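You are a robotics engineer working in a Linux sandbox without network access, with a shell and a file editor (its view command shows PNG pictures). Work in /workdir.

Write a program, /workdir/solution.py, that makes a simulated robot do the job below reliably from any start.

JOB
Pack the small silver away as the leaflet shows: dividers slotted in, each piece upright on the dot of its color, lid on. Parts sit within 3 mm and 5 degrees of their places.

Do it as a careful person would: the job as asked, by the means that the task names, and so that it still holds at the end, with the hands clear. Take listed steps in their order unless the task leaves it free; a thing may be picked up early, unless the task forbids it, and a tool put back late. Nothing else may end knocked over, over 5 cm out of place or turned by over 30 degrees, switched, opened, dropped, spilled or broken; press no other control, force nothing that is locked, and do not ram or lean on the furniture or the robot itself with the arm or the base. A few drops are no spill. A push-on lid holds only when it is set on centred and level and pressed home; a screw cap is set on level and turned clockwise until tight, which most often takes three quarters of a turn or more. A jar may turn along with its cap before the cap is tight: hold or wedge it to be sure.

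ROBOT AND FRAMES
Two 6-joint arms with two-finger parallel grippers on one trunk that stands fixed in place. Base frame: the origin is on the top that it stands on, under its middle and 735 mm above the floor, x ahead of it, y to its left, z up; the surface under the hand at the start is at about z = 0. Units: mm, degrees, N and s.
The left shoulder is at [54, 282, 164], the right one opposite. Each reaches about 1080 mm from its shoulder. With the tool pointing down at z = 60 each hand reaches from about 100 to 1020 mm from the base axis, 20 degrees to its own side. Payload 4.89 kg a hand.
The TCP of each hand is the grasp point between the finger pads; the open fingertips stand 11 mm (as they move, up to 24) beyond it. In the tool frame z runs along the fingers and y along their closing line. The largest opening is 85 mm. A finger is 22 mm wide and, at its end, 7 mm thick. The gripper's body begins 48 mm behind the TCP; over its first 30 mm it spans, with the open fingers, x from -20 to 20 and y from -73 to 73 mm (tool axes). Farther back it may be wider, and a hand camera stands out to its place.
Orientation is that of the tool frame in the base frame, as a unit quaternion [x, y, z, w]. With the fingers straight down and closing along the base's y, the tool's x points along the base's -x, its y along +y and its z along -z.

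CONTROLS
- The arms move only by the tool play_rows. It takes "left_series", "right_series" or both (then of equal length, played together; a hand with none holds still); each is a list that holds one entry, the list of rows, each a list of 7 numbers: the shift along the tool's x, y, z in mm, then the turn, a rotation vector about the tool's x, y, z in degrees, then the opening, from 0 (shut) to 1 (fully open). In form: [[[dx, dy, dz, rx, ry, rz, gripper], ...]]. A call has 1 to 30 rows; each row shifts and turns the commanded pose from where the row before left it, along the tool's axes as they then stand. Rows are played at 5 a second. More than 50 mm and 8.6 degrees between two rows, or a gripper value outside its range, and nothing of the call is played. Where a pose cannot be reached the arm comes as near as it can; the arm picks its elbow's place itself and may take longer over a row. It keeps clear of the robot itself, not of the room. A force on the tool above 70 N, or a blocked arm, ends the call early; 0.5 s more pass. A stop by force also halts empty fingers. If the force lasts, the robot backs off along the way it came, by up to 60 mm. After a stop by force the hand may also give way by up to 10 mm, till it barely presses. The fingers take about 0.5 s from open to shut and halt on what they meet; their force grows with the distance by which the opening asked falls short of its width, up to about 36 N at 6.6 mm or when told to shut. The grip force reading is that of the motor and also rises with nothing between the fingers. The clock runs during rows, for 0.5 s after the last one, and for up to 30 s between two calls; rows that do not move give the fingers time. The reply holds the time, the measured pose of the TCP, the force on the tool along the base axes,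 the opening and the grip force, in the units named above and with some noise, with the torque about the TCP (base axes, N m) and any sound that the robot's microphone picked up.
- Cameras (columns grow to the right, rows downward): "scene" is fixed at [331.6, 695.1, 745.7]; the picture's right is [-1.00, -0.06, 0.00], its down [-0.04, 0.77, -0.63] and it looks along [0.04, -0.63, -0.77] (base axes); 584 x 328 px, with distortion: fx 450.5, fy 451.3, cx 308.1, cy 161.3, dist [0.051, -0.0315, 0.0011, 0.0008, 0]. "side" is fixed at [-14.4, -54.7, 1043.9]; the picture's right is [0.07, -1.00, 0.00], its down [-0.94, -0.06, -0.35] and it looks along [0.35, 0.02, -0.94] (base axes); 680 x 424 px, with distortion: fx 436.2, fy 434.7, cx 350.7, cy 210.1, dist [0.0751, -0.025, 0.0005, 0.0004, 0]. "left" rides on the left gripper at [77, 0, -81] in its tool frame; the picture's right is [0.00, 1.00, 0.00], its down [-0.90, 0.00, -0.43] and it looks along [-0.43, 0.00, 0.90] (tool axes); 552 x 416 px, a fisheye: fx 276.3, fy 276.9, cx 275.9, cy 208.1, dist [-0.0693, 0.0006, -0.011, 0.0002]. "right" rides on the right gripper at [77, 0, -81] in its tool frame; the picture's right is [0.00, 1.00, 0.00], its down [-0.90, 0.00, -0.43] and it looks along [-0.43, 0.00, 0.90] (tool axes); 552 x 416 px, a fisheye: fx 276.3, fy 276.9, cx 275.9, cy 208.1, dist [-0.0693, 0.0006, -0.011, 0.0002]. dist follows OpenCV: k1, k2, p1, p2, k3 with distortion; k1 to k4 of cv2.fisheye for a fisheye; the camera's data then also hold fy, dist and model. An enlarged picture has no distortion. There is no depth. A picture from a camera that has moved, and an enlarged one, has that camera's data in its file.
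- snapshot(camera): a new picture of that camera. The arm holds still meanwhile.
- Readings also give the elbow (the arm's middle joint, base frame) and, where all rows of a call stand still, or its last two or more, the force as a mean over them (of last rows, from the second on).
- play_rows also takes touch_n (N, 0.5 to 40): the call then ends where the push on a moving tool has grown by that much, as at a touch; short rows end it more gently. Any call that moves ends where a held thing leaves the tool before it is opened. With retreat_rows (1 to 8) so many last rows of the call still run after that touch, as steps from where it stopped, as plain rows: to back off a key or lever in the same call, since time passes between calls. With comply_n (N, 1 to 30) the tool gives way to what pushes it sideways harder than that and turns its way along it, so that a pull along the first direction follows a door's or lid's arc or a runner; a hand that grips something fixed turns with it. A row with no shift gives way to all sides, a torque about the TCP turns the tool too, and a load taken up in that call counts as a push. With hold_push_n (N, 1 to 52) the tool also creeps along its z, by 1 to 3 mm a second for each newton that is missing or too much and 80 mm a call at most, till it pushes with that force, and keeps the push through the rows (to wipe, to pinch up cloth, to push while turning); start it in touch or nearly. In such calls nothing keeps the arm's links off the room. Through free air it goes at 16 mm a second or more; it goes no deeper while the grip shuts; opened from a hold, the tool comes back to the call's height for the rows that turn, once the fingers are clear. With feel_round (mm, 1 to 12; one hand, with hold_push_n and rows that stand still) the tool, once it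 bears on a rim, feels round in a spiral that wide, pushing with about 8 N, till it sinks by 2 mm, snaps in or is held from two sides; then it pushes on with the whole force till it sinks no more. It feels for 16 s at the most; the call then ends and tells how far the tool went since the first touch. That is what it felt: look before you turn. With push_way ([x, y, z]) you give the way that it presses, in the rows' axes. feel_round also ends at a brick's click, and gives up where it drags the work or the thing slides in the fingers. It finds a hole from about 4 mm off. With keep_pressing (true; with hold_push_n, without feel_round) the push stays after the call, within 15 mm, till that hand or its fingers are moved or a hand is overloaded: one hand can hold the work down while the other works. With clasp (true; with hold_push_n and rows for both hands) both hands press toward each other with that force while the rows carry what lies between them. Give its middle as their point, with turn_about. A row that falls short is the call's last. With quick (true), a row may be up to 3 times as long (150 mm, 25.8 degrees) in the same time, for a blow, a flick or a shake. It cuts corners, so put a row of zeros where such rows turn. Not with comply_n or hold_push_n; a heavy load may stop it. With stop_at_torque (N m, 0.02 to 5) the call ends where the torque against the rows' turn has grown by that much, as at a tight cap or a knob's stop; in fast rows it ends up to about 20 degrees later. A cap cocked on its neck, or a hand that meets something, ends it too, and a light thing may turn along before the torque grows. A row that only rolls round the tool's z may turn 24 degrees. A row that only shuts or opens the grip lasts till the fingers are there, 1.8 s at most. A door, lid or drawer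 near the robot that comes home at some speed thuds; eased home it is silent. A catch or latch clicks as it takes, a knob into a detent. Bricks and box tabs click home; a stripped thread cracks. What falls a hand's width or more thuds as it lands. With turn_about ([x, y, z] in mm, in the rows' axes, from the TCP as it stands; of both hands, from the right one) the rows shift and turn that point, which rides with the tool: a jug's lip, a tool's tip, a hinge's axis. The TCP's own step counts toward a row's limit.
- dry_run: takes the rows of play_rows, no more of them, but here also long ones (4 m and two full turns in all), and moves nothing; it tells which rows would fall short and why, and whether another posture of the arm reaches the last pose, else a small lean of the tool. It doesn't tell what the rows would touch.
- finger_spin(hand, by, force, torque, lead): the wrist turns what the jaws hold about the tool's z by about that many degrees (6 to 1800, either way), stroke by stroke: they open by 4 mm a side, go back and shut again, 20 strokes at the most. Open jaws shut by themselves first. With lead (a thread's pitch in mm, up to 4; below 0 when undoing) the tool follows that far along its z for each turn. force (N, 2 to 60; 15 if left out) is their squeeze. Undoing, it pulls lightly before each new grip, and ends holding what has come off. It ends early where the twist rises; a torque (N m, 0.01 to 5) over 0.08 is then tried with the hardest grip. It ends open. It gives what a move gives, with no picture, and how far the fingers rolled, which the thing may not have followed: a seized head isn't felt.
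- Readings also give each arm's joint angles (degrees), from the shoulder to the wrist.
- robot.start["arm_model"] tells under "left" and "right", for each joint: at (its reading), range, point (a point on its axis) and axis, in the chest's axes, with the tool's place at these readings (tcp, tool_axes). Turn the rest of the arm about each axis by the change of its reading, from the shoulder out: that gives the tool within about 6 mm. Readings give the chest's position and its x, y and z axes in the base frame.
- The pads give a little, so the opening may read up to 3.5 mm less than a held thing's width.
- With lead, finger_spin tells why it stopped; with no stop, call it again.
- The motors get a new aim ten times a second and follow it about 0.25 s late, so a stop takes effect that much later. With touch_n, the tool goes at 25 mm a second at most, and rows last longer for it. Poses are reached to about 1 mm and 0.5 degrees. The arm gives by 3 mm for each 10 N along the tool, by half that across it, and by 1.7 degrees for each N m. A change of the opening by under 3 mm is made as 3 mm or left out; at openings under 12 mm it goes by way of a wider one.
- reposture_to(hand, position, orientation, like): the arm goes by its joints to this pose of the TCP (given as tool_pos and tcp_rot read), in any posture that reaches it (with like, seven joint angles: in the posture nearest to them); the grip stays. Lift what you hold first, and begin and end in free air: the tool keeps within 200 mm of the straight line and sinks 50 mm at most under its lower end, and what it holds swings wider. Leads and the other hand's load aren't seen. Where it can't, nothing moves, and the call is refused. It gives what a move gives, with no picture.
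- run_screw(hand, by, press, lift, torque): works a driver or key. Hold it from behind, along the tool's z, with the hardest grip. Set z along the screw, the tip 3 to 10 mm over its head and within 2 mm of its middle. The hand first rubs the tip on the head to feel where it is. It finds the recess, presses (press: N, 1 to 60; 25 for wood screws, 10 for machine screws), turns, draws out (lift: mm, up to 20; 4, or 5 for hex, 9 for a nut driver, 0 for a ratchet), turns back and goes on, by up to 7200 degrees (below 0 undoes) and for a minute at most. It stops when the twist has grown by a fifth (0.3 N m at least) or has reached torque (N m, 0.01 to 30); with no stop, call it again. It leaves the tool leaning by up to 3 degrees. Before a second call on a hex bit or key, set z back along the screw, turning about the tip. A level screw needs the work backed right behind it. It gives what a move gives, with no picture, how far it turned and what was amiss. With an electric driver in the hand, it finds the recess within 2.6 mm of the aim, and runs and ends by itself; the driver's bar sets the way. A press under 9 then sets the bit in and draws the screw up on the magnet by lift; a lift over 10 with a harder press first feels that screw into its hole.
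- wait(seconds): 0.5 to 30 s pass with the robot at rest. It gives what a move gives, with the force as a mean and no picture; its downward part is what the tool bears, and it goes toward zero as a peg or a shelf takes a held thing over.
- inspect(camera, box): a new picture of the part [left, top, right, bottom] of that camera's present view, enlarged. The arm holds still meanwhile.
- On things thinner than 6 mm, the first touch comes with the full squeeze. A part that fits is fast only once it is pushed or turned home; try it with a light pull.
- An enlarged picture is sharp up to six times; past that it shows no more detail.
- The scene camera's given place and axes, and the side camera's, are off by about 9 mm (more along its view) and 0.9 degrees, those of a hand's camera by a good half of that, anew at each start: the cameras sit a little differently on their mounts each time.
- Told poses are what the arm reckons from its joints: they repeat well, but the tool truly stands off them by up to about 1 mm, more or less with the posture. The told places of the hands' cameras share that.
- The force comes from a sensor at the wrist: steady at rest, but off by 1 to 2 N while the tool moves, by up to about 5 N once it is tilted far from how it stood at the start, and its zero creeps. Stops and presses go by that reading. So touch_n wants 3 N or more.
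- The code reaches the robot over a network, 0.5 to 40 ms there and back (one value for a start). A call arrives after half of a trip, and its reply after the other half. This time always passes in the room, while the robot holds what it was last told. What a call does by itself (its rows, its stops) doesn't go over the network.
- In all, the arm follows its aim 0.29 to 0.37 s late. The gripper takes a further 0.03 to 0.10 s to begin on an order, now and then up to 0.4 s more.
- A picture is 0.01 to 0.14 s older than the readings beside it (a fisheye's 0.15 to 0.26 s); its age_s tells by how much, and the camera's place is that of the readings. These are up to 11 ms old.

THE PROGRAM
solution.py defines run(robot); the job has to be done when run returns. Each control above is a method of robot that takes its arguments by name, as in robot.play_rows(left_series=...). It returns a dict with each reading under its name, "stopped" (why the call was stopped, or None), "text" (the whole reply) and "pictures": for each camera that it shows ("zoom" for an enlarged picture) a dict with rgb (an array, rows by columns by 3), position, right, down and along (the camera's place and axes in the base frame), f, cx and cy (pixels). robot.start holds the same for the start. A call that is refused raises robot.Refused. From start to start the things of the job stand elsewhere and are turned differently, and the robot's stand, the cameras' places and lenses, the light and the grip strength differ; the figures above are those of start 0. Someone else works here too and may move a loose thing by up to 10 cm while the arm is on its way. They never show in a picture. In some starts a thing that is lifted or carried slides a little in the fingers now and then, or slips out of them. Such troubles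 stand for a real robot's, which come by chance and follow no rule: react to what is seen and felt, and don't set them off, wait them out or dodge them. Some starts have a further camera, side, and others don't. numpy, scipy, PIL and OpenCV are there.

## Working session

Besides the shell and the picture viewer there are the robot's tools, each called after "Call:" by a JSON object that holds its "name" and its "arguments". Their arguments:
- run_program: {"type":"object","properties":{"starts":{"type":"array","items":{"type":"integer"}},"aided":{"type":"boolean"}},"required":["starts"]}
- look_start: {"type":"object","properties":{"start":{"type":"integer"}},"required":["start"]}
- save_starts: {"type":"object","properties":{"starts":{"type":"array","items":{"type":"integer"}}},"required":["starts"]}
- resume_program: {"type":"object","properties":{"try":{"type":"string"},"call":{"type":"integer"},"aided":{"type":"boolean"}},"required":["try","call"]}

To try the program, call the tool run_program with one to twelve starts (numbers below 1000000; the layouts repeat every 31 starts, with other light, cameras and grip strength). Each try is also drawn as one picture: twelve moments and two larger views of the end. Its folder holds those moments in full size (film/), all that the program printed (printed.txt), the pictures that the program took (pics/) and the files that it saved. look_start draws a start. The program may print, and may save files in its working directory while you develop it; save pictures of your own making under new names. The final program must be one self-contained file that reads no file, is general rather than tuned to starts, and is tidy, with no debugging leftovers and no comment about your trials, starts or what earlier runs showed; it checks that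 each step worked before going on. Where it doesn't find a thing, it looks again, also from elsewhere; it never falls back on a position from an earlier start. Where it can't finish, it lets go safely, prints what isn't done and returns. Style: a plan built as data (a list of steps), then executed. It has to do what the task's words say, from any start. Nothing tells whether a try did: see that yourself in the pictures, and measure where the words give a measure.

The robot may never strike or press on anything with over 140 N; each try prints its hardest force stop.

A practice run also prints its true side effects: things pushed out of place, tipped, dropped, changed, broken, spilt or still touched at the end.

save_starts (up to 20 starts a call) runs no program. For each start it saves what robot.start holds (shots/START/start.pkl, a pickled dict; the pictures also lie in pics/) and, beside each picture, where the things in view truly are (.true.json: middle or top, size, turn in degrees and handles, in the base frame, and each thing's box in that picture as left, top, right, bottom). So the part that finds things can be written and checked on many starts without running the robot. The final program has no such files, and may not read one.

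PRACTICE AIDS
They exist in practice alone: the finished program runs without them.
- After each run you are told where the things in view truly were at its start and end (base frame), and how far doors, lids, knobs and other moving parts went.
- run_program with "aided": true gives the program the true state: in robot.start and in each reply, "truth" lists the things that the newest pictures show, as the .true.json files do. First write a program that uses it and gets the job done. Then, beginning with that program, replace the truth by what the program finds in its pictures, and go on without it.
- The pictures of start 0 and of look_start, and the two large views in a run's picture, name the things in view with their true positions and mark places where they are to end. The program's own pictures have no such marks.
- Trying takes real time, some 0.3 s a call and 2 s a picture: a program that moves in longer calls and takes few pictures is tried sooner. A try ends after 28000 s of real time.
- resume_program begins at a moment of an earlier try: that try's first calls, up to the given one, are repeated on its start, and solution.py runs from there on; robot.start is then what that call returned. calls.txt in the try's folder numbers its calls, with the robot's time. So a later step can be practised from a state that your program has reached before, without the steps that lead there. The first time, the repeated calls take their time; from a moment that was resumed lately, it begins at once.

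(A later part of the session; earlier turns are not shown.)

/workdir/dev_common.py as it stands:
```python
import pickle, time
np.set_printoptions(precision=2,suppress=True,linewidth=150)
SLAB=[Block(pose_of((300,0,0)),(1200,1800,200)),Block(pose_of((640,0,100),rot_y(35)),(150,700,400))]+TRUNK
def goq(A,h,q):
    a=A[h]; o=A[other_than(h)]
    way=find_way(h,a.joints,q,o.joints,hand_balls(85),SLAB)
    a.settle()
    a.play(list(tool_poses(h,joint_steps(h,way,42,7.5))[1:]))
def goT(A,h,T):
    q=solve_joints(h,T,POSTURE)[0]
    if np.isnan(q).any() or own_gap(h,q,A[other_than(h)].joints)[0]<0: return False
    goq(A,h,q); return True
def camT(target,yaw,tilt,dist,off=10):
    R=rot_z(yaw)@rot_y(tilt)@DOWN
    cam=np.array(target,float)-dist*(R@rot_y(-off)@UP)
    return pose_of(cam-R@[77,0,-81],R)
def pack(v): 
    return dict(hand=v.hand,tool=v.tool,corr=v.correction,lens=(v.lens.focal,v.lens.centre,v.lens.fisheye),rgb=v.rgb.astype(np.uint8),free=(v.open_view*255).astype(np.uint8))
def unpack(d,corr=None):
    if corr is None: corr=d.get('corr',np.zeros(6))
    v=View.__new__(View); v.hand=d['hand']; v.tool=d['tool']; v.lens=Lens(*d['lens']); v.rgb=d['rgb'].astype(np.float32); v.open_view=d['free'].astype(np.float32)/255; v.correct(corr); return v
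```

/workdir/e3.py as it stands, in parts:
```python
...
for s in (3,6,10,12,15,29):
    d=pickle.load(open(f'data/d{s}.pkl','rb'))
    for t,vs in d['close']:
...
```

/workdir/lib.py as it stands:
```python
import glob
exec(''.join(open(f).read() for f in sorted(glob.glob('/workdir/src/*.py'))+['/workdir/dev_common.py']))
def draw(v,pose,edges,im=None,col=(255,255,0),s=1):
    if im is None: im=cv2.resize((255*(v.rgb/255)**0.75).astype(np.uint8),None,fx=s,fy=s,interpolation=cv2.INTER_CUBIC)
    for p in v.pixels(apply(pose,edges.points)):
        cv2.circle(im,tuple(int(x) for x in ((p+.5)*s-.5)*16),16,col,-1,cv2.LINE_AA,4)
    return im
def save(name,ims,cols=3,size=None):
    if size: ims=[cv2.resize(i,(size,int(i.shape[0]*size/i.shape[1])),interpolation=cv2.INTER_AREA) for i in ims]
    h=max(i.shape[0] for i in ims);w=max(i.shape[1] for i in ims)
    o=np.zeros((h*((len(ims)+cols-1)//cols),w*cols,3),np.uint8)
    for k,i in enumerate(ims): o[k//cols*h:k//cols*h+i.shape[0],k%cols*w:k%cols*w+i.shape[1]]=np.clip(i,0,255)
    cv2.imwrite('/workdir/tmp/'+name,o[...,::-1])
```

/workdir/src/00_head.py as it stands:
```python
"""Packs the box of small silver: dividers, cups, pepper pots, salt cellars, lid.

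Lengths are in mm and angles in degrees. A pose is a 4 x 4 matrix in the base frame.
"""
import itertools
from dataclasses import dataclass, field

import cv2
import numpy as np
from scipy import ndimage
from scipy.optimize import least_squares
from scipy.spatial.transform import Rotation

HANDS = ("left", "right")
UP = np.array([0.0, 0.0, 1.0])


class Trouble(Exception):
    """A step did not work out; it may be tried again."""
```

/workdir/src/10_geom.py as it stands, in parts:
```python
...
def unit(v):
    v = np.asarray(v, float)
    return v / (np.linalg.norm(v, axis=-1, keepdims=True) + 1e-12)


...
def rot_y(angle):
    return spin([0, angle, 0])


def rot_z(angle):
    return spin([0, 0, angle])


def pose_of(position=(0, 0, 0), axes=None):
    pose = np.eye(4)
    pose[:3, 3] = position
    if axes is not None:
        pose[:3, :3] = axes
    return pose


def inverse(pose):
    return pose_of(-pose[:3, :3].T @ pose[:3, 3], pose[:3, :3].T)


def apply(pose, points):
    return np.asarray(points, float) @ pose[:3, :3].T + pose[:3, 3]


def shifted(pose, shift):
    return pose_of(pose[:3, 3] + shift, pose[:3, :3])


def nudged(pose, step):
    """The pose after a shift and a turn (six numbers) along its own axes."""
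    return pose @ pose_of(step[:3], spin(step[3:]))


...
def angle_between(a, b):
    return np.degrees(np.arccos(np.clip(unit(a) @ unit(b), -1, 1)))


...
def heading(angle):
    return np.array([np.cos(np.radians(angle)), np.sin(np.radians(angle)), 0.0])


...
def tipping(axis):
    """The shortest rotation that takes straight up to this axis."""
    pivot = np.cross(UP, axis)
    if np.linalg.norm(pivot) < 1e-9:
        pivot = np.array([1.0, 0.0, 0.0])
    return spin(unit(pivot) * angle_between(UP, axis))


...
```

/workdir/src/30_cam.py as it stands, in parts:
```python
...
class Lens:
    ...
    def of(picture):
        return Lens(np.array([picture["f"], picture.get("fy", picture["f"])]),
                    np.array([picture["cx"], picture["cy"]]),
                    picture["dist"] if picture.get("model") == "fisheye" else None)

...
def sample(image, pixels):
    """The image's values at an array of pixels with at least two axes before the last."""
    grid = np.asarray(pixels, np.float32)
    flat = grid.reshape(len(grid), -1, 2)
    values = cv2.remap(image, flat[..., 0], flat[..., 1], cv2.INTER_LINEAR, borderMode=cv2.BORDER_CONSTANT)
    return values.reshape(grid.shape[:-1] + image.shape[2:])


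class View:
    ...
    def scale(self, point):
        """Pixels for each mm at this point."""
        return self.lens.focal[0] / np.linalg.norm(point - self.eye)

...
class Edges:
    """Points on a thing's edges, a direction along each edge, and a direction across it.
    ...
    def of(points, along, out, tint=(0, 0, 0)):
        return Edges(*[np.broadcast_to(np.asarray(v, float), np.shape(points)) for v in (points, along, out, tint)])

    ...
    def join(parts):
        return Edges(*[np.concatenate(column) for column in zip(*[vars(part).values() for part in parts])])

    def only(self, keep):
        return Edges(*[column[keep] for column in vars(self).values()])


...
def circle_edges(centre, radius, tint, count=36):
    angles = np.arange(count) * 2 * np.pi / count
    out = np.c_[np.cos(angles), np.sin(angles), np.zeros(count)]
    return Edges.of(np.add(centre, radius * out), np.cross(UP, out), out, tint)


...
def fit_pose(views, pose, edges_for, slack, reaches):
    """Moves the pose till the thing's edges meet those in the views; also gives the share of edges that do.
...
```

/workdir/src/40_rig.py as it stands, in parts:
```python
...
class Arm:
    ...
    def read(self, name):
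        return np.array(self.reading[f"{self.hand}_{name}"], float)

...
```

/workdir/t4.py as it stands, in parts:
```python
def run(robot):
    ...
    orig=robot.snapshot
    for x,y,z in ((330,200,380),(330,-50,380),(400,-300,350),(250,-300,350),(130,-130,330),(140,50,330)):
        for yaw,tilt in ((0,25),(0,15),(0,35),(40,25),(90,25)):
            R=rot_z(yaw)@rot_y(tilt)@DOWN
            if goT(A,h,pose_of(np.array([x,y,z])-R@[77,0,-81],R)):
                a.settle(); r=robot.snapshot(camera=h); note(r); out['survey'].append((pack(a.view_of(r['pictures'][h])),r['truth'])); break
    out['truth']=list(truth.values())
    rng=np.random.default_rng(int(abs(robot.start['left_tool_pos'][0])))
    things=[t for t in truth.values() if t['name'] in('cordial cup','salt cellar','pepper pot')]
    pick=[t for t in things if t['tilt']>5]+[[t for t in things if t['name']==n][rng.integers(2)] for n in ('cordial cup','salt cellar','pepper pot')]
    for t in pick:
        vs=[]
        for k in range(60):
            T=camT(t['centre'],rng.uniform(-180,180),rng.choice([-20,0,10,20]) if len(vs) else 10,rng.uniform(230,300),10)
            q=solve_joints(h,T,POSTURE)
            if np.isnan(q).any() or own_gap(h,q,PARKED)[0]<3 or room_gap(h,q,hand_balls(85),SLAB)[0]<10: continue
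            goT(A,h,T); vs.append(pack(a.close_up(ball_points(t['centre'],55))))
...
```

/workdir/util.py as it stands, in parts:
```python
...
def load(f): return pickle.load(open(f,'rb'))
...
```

View /workdir/tmp/a.png

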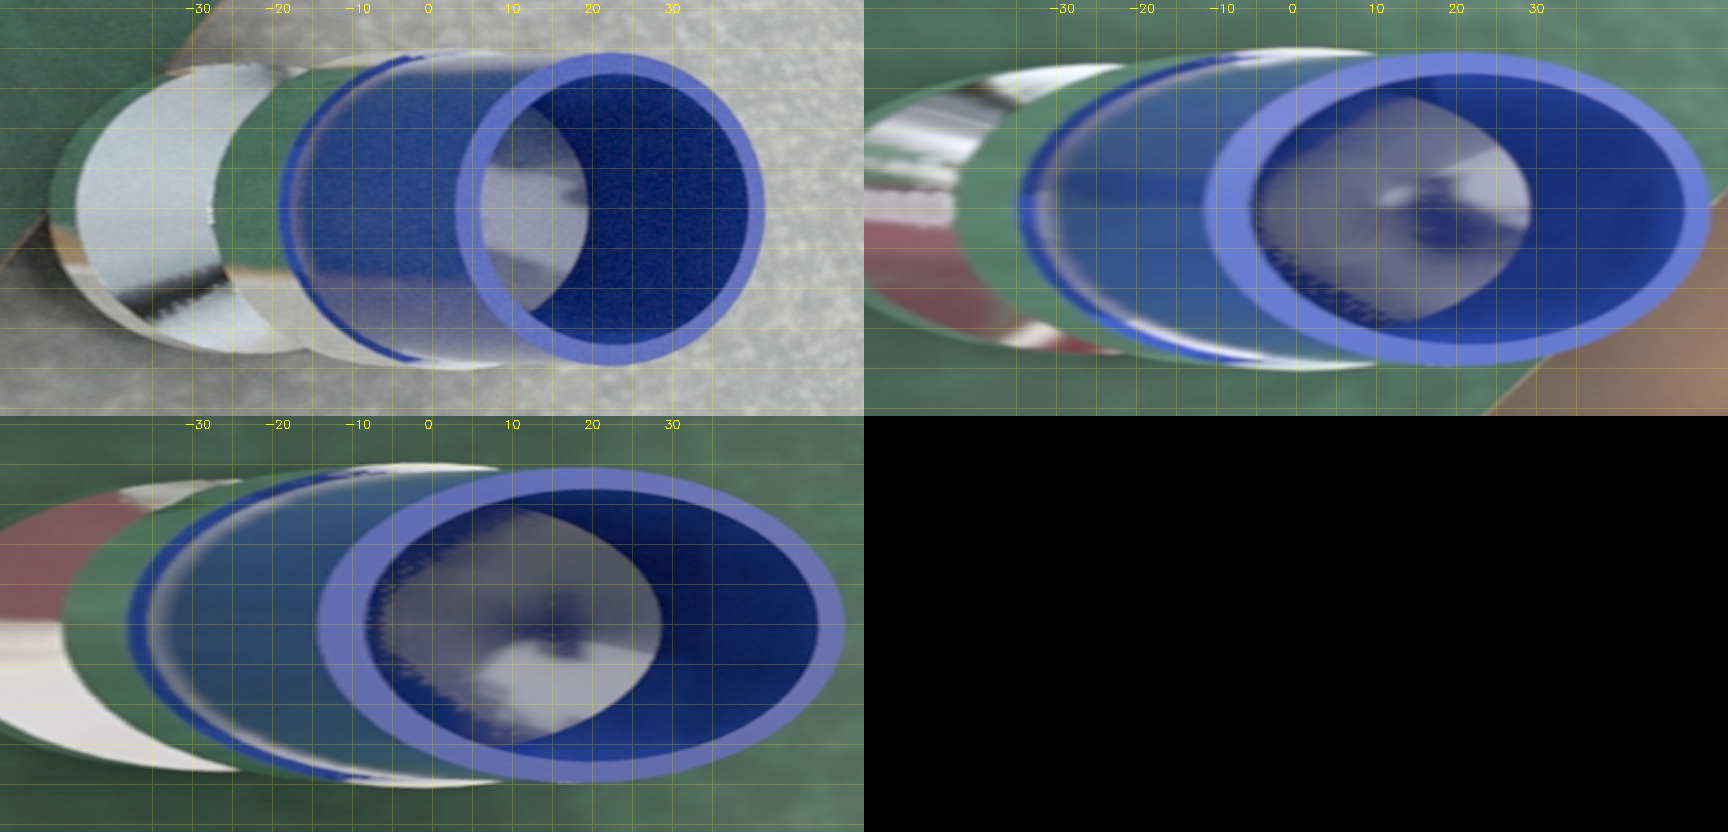

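View /workdir/tmp/b.png

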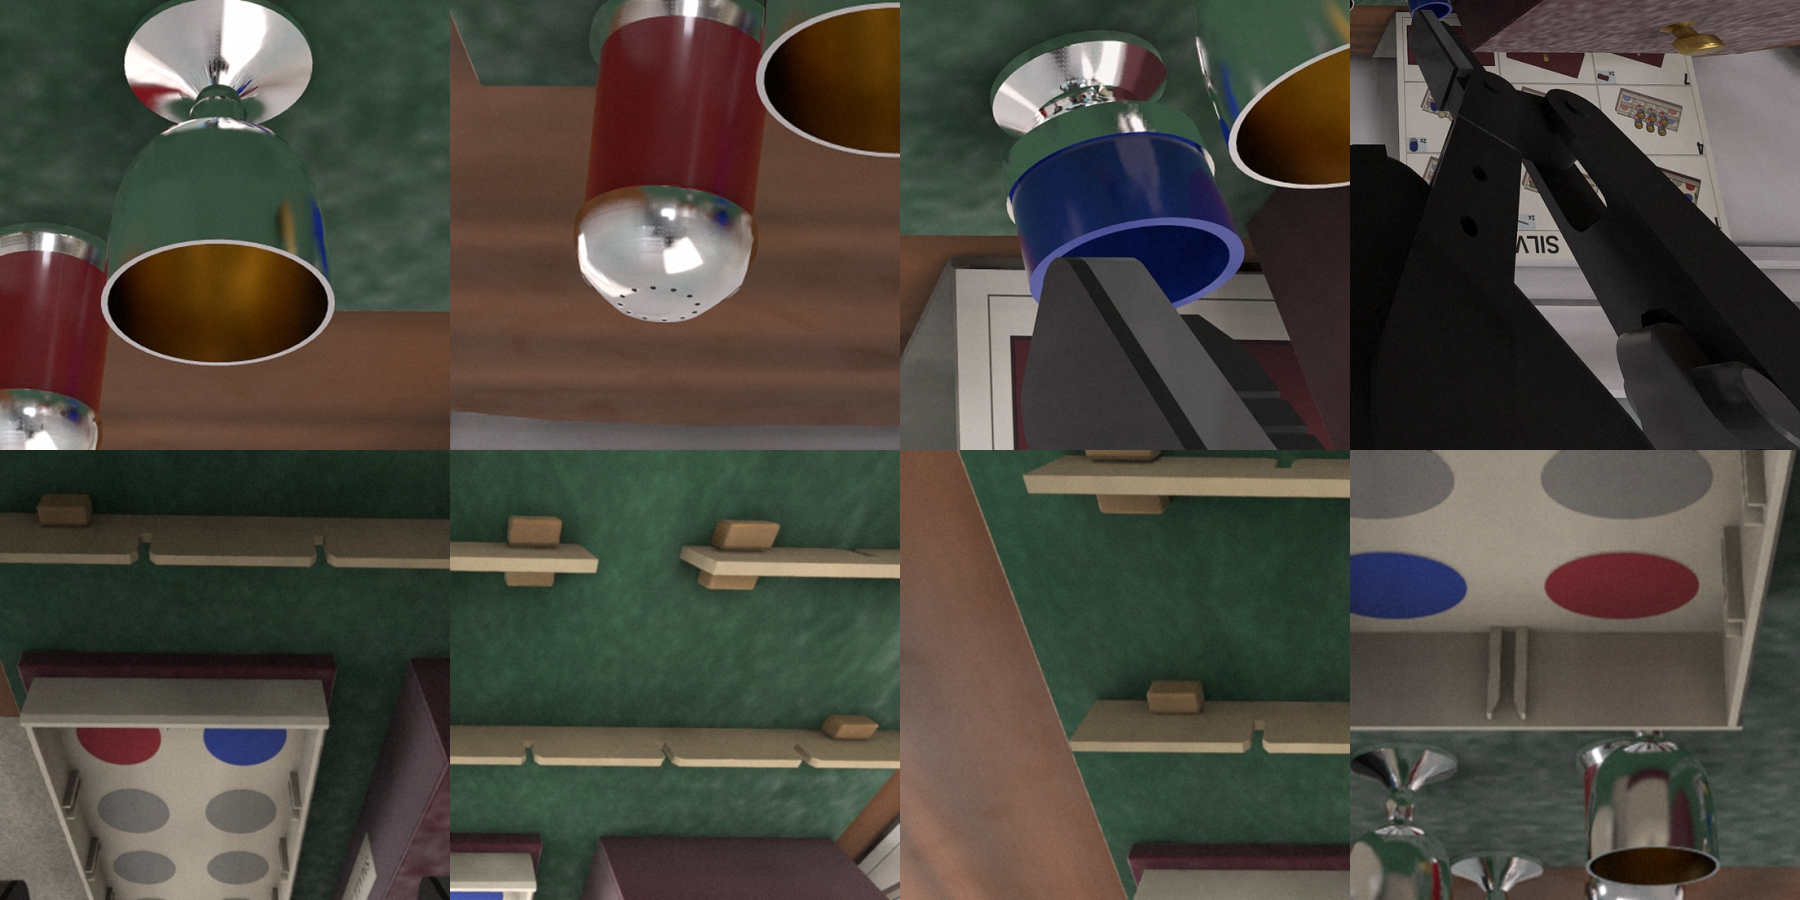

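```bash
cd /workdir && cat > src/55_models.py <<'E'
# ---------------------------------------------------------------- what the things look like
# A thing's frame lies at its middle, with z up when it stands as it should.

GOLD, RED, BLUE = np.array([0.5, 0, -1]), np.array([0.7, -1, 0]), np.array([-0.5, -0.5, 1])
PLAIN = np.zeros(3)


class Turned:
    """A round piece: a profile of (radius, height), a painted band, and rings where its look changes.

    A ring is (radius, height, outward and upward part of the way in which the tint falls, tint)."""

    def __init__(self, profile, tint, band, rings):
        profile = np.array(profile, float)
        self.tint, self.radius, self.height = tint, *profile.max(0)
        self.profile, self.band = profile - (0, self.height / 2), np.subtract(band, self.height / 2)
        self.rings = Edges.join([self.ring(*ring) for ring in rings])
        stretches = [np.linspace(a, b, 2 + int(np.linalg.norm(b - a) / 2.5)) for a, b in zip(self.profile, self.profile[1:])]
        section = np.concatenate([np.c_[s, np.tile(unit(s[-1] - s[0])[::-1] * (1, -1), (len(s), 1))] for s in stretches])
        radius, z, outward, upward = (column[:, None, None] for column in section.T)
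        around = np.array([heading(angle) for angle in range(0, 361, 8)])
        self.skin = np.concatenate([radius * around + z * UP, outward * around + upward * UP], 2)

    def ring(self, radius, z, outward, upward, tint):
        edges = circle_edges((0, 0, z - self.height / 2), radius, tint, 45)
        return Edges.of(edges.points, edges.along, unit(outward * edges.out + upward * UP), tint)

    def radius_at(self, z):
        return np.interp(z, self.profile[1:-1, 1], self.profile[1:-1, 0], left=0, right=0)

    def edges(self, eye):
        """The edges that show from this eye, which is given in the piece's frame."""
        facing = ((eye - self.skin[..., :3]) * self.skin[..., 3:]).sum(2)
        found = []
        for skin, level in ((self.skin, facing), (self.skin.swapaxes(0, 1), facing.T)):
            crossed = level[1:] * level[:-1] < 0
            share = (level[:-1][crossed] / (level[:-1] - level[1:])[crossed])[:, None]
            found.append(skin[:-1][crossed] * (1 - share) + skin[1:][crossed] * share)
        points, normals = np.split(np.concatenate(found), 2, 1)
        painted = (points[:, 2:] >= self.band[0]) & (points[:, 2:] <= self.band[1])
        outline = Edges.of(points, unit(np.cross(normals, eye - points)), unit(normals), painted * self.tint)
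        outline = outline.only(np.unique(np.round(points / 2.5), axis=0, return_index=True)[1])
        edges = Edges.join([outline, self.rings])
        sight = edges.points[:, None] + np.arange(1.0, 62, 1.5)[:, None] * unit(eye - edges.points)[:, None]
        return edges.only((np.hypot(sight[..., 0], sight[..., 1]) > self.radius_at(sight[..., 2]) - 0.25).all(1))

    def lowest(self, axes):
        """How far the piece reaches below its middle when it is turned like this."""
        return np.max(self.profile[:, 0] * np.hypot(axes[2, 0], axes[2, 1]) - self.profile[:, 1] * axes[2, 2])

    def attitudes(self):
        """Ways in which it may stand, lean or lie."""
        tilts = [(0, 360), (17, 45), (90, 10)]
        return [rot_z(yaw) @ rot_y(tilt) for tilt, step in tilts for yaw in range(0, 360, step)]


PIECES = {
    "cup": Turned([(0, 0), (18, 0), (18, 2.2), (8, 6), (3.6, 10), (5.2, 15.5), (3.4, 20.5), (5, 22.5), (11, 26), (14.8, 30),
                   (17, 35), (18.3, 42), (19, 50), (19, 56), (0, 56)], GOLD, (99, 99),
                  [(18, 56, 1, 0, GOLD), (19, 56, 1, 1, PLAIN), (18, 2.2, 1, 1, PLAIN)]),
    "pepper pot": Turned([(0, 0), (19, 0), (19, 3), (16.3, 6), (15, 41.5), (16, 42), (16, 45.5), (13.6, 51), (9, 54.4),
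                          (4, 55.8), (0, 56)], RED, (6.5, 41),
                         [(16.3, 6, 0.3, -1, RED), (16, 42, -0.3, 1, RED), (19, 3, 1, 1, PLAIN)]),
    "salt cellar": Turned([(0, 0), (18, 0), (18, 2.5), (9, 8), (11, 12), (19, 17), (20, 19), (20, 26), (19.5, 26.2),
                           (19.5, 47), (0, 47)], BLUE, (46, 47.5),
                          [(17, 47, 1, 0, PLAIN), (19.5, 47, 1, 1, PLAIN), (20, 26, 0.3, -1, BLUE), (18, 2.5, 1, 1, PLAIN)]),
}


class Patch:
    """The surroundings of a place as one view shows them, with their edges brought out."""
    STEP, REACH = 0.7, 130

    def __init__(self, view, centre):
        self.eye, self.centre, self.range = view.eye, centre, np.linalg.norm(centre - view.eye)
        self.ray = unit(centre - view.eye)
        self.axes = tipping(self.ray)[:, :2]
        ticks = np.arange(-self.REACH, self.REACH + 1) * self.STEP
        pixels = view.pixels(centre + np.dstack(np.meshgrid(ticks, ticks)) @ self.axes.T)
        smooth = cv2.GaussianBlur(view.rgb, (0, 0), max(0.4, 0.35 * view.scale(centre)))
        self.rgb = sample(smooth, pixels)
        self.shown = cv2.erode((sample(view.open_view, pixels) > 0.99).astype(np.float32), np.ones((5, 5)))
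        logs = np.log(self.rgb + 15)
        dx, dy = (cv2.Sobel(logs, cv2.CV_32F, *order, scale=1 / 8) for order in ((1, 0), (0, 1)))
        grain = np.dstack([(dx * dx - dy * dy).sum(2), (2 * dx * dy).sum(2), (dx * dx + dy * dy).sum(2)])
        self.grain = self.blurred(grain[..., :2] / (grain[..., 2:] + 0.003) * self.shown[..., None])
        self.slopes = {}

    def blurred(self, image):
        return cv2.GaussianBlur(image.astype(np.float32), (0, 0), 0.9 / self.STEP).reshape(-1, 2)

    def slope(self, tint):
        """How steeply and which way this tint falls."""
        if tuple(tint) not in self.slopes:
            level = (self.rgb @ tint / (self.rgb.mean(2) + 15)).astype(np.float32)
            fall = np.dstack([cv2.Sobel(level, cv2.CV_32F, *order, scale=-1 / 8) for order in ((1, 0), (0, 1))])
            self.slopes[tuple(tint)] = self.blurred(
                2 * fall / (np.linalg.norm(fall, axis=2, keepdims=True) + 0.08) * self.shown[..., None])
        return self.slopes[tuple(tint)]

    def cells(self, points):
        offsets = points - self.eye
        return (offsets @ self.axes) * self.range / (offsets @ self.ray)[..., None] / self.STEP

    def support(self, pose, edges, tint, shifts):
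        """How well the picture bears out these edges of a thing, for each shift of its pose."""
        points = apply(pose, edges.points)
        cells = self.cells(points)
        normals = unit(self.cells(points + edges.along @ pose[:3, :3].T) - cells)[:, ::-1] * (1, -1)
        normals *= np.sign(((self.cells(points + edges.out @ pose[:3, :3].T) - cells) * normals).sum(1))[:, None]
        moves = self.cells(pose[:3, 3] + shifts) - self.cells(pose[:3, 3])
        row = (1, 2 * self.REACH + 1)
        where = ((np.round(cells) + self.REACH) @ row).astype(int) + (np.round(moves) @ row).astype(int)[:, None]
        doubled = np.c_[normals[:, 0] ** 2 - normals[:, 1] ** 2, 2 * normals.prod(1)].astype(np.float32)
        tinted = edges.tint.any(1)
        return (np.tensordot(self.grain.take(where, 0, mode="clip"), doubled, 2)
                + np.tensordot(self.slope(tint).take(where[:, tinted], 0, mode="clip"), normals[tinted].astype(np.float32), 2)
                - 0.12 * self.shown.take(where, mode="clip") @ (1 + tinted)) / 100


@functools.lru_cache(maxsize=None)
def usual_edges(model, slant, distance):
    return model.edges(distance * rot_y(slant) @ UP)


def search_pose(model, patches, near, levels, reach=24):
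    """Tries a piece in all its attitudes round a place, on supports of these heights; gives (score, pose)."""
    ticks = np.arange(-reach, reach + 1, 2.0)
    shifts = np.array([(x, y, 0) for x in ticks for y in ticks if np.hypot(x, y) <= reach])
    best = (-np.inf, None)
    for axes, level in itertools.product(model.attitudes(), levels):
        pose = pose_of((*near[:2], level + model.lowest(axes)), axes)
        scores = 0
        for patch in patches:
            eye = apply(inverse(pose), patch.eye)
            edges = usual_edges(model, 4 * round(angle_between(eye, UP) / 4), 40 * round(patch.range / 40))
            facing = nudged(pose, (0, 0, 0, 0, 0, np.degrees(np.arctan2(eye[1], eye[0]))))
            scores = scores + patch.support(facing, edges, model.tint, shifts) / len(patches)
        if scores.max() > best[0]:
            best = (scores.max(), shifted(pose, shifts[scores.argmax()]))
    return best


def fit_model(model, views, pose, slack, reaches):
    return fit_pose(views, pose, lambda view, now: model.edges(apply(inverse(now), view.eye)), slack, reaches)


E
sed -i 's/^import itertools/import functools\nimport itertools/' src/00_head.py
cat > e4.py <<'E'
exec(open('lib.py').read())
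NAME={'cordial cup':'cup','pepper pot':'pepper pot','salt cellar':'salt cellar'}
ims=[]
rng=np.random.default_rng(0)
for s in (3,6,10,12,15,29):
    d=pickle.load(open(f'data/d{s}.pkl','rb'))
    for t,vs in d['close']:
        vs=[unpack(v) for v in vs]; c=np.array(t['centre']); near=np.r_[c[:2]+rng.uniform(-12,12,2),28]
        t0=time.time()
        P=[Patch(v,near) for v in vs]
        res={k:search_pose(m,P,near,(0,8)) for k,m in PIECES.items()}
        k=max(res,key=lambda k:res[k][0]); m=PIECES[k]; t1=time.time()
        pose,share=fit_model(m,vs,res[k][1],(6,6,6,10,10,0),(2.5,1.8,1.2,0.8))
        print(s,t['name'][:10],k==NAME[t['name']],np.array([r[0] for r in res.values()]),'coarse',res[k][1][:3,3]-c,'fine',pose[:3,3]-c,'tilt %.1f/%d'%(angle_between(pose[:3,2],UP),t['tilt']),'share %.2f'%share,'%.1f %.1f'%(t1-t0,time.time()-t1))
        v=vs[1]; ims.append(draw(v,pose,m.edges(apply(inverse(pose),v.eye)))[90:470,90:470])
save('a.png',ims,8,240)
E
python e4.py
```

```text
3 salt cella True [0.34 0.78 1.34] coarse [-0.71  0.47  0.74] fine [-0.3   0.36  0.25] tilt 13.9/14 share 0.73 1.0 0.1
3 cordial cu True [1.46 0.79 0.92] coarse [0.98 0.4  0.  ] fine [-0.12 -0.06 -3.28] tilt 0.3/0 share 0.43 1.0 0.2
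3 salt cella True [0.54 0.75 1.54] coarse [-0.48 -0.09 -0.5 ] fine [-0.12 -0.36 -0.15] tilt 1.9/0 share 0.76 1.0 0.1
3 pepper pot True [0.32 1.01 0.28] coarse [ 0.56 -0.49  0.  ] fine [-0.39  0.62 -2.46] tilt 0.6/0 share 0.54 0.9 0.1
6 pepper pot True [0.13 0.96 0.26] coarse [1.05 0.44 0.33] fine [ 0.41 -0.07  0.45] tilt 15.4/17 share 0.65 1.0 0.1
6 cordial cu True [0.42 0.33 0.26] coarse [-0.42  0.07 -0.  ] fine [-0.13 -0.55  0.39] tilt 89.5/89 share 0.58 0.9 0.1
6 cordial cu True [1.26 0.94 0.85] coarse [0.58 2.81 0.  ] fine [ 0.88  1.   -7.04] tilt 0.7/0 share 0.63 0.9 0.1
6 salt cella True [0.57 0.79 1.49] coarse [ 1.51  0.22 -0.5 ] fine [ 0.78 -0.63 -0.02] tilt 0.3/0 share 0.77 0.9 0.1
6 pepper pot True [0.29 0.76 0.37] coarse [ 0.72 -1.    0.33] fine [ 0.41 -0.06 -2.8 ] tilt 16.5/17 share 0.63 0.9 0.1
10 cordial cu True [0.59 0.36 0.18] coarse [1.19 0.14 1.  ] fine [ 0.07 -0.42 -0.01] tilt 89.7/90 share 0.64 1.0 0.1
10 cordial cu True [0.24 0.16 0.08] coarse [-1.32 -1.02  1.  ] fine [-0.06 -0.29  0.73] tilt 89.5/90 share 0.54 0.9 0.1
10 cordial cu False [0.44 0.47 0.25] coarse [14.09 -2.47 10.  ] fine [13.13 -2.8   7.43] tilt 2.9/90 share 0.25 0.9 0.1
10 salt cella True [0.57 0.89 1.56] coarse [ 0.77 -0.79 -8.5 ] fine [ 1.7  -0.98 -1.86] tilt 3.6/0 share 0.77 0.9 0.1
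10 pepper pot True [0.2  0.8  0.33] coarse [-0.07 -0.46  0.  ] fine [ 0.49 -0.3  -1.37] tilt 0.4/0 share 0.68 1.0 0.1
12 cordial cu False [0.39 0.62 0.21] coarse [12.45 -0.39  9.  ] fine [12.79 -0.96 -2.54] tilt 2.6/89 share 0.24 0.8 0.1
12 cordial cu True [0.48 0.16 0.13] coarse [ 0.52 -0.67  1.  ] fine [-0.13  0.2   0.65] tilt 89.0/89 share 0.67 1.1 0.1
12 cordial cu True [0.35 0.28 0.15] coarse [-0.76 -0.68 -0.  ] fine [-0.23 -0.55  0.21] tilt 88.9/89 share 0.63 1.1 0.1
12 cordial cu True [1.29 0.79 0.76] coarse [ 0.61 -0.55  0.  ] fine [ 0.27  0.08 -1.77] tilt 0.5/0 share 0.57 1.2 0.1
12 salt cella True [0.58 1.02 1.47] coarse [-0.34 -0.65 -0.5 ] fine [ 0.62  1.01 -0.13] tilt 3.7/0 share 0.97 1.0 0.1
12 pepper pot True [0.38 0.98 0.44] coarse [0.42 0.59 0.  ] fine [ 0.15 -0.58 -0.48] tilt 0.7/0 share 0.61 1.1 0.1
15 pepper pot True [0.2  0.98 0.2 ] coarse [-0.28 -0.28  0.33] fine [ 0.14 -0.14  0.46] tilt 17.5/17 share 0.74 1.2 0.1
15 cordial cu True [0.32 0.14 0.08] coarse [0.26 0.11 1.  ] fine [-0.1   0.    0.28] tilt 88.8/89 share 0.60 1.1 0.1
15 cordial cu True [1.55 0.77 0.63] coarse [-0.6  -0.63  0.  ] fine [-0.23 -0.11  0.3 ] tilt 0.2/0 share 0.73 1.1 0.1
15 salt cella True [0.56 0.61 1.52] coarse [-0.55 -1.04 -0.5 ] fine [-0.23 -0.33 -0.29] tilt 0.3/0 share 0.68 1.2 0.1
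15 pepper pot True [0.29 0.81 0.37] coarse [ 0.02  1.98 -8.  ] fine [ -0.18   1.55 -12.76] tilt 1.3/0 share 0.47 1.1 0.1
29 pepper pot True [0.33 0.61 0.21] coarse [-1.11 -0.26  2.  ] fine [-0.7  -0.37  0.37] tilt 94.7/94 share 0.51 1.2 0.1
29 cordial cu False [0.34 0.44 0.33] coarse [ -0.96 -12.59  10.  ] fine [  0.43 -12.85  -0.23] tilt 2.9/89 share 0.24 1.1 0.1
29 cordial cu True [1.54 0.82 0.8 ] coarse [ 0.07  1.61 -8.  ] fine [-0.24  0.59 -7.74] tilt 0.4/0 share 0.57 1.1 0.1
29 salt cella True [0.67 0.8  1.61] coarse [-1.19  1.11 -8.5 ] fine [-0.32  0.17 -0.12] tilt 0.4/0 share 0.82 1.1 0.1
29 pepper pot True [0.21 0.69 0.26] coarse [-0.46 -0.75  2.  ] fine [-0.78  0.06  0.69] tilt 94.6/94 share 0.51 1.2 0.1
```

View /workdir/tmp/a.png

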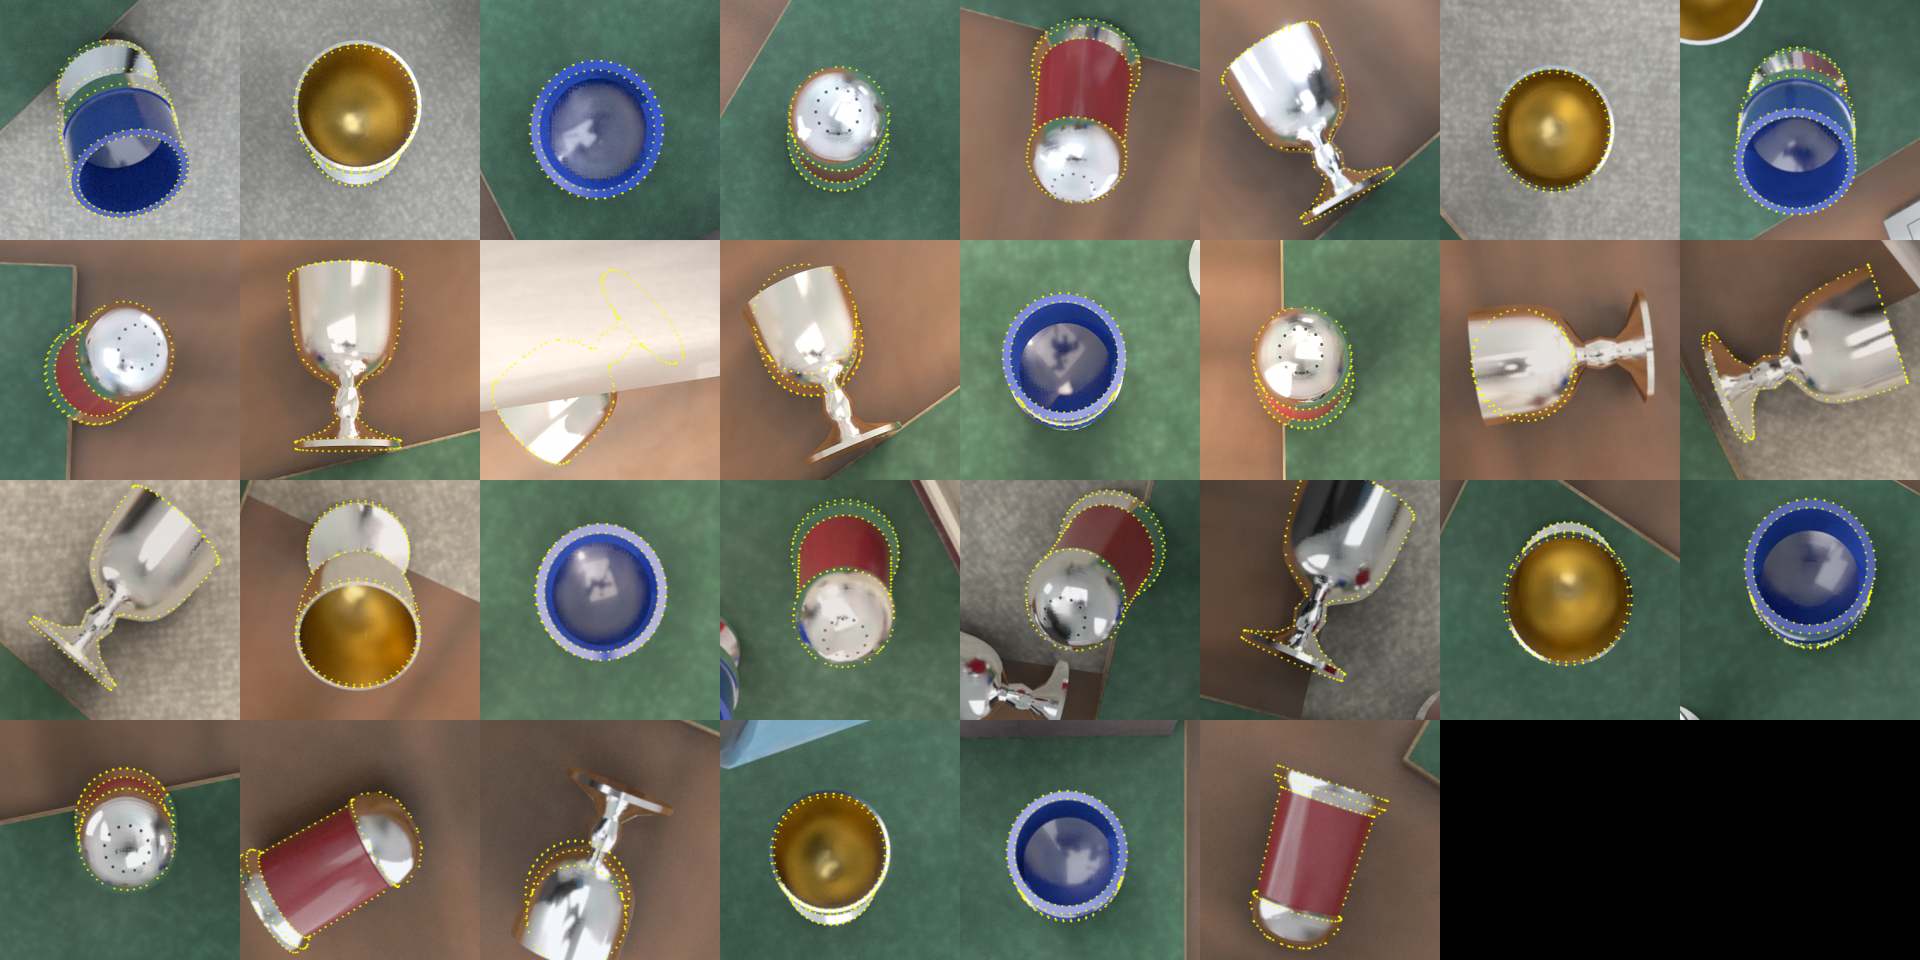

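```bash
cd /workdir && cat > e5.py <<'E'
exec(open('lib.py').read())
ims=[]
for s in (3,6,10,12,15,29):
    d=pickle.load(open(f'data/d{s}.pkl','rb'))
    print(s,d['floor'],d['floor']/d['floor'].mean())
    for k in (1,3):
        v=unpack(d['survey'][k][0]); rgb=cv2.GaussianBlur(v.rgb,(0,0),0.7)/d['floor']*np.array([200,190,165])
        c=[rgb@t/(rgb.mean(2)+15) for t in (RED,GOLD,BLUE)]
        im=np.dstack([np.clip((x-.1)/.4,0,1) for x in c])*255
        ims.append(im[:300]*.85+.15*v.rgb[:300].mean(2,keepdims=True))
save('a.png',ims,3)
E
python e5.py
```

```text
3 [172.02 173.6  168.19] [1.   1.01 0.98]
6 [180.09 179.03 170.09] [1.02 1.01 0.96]
10 [224.53 204.84 174.16] [1.12 1.02 0.87]
12 [188.53 171.02 148.34] [1.11 1.01 0.88]
15 [148.78 145.49 132.19] [1.05 1.02 0.93]
29 [166.23 161.71 149.28] [1.05 1.02 0.94]
```

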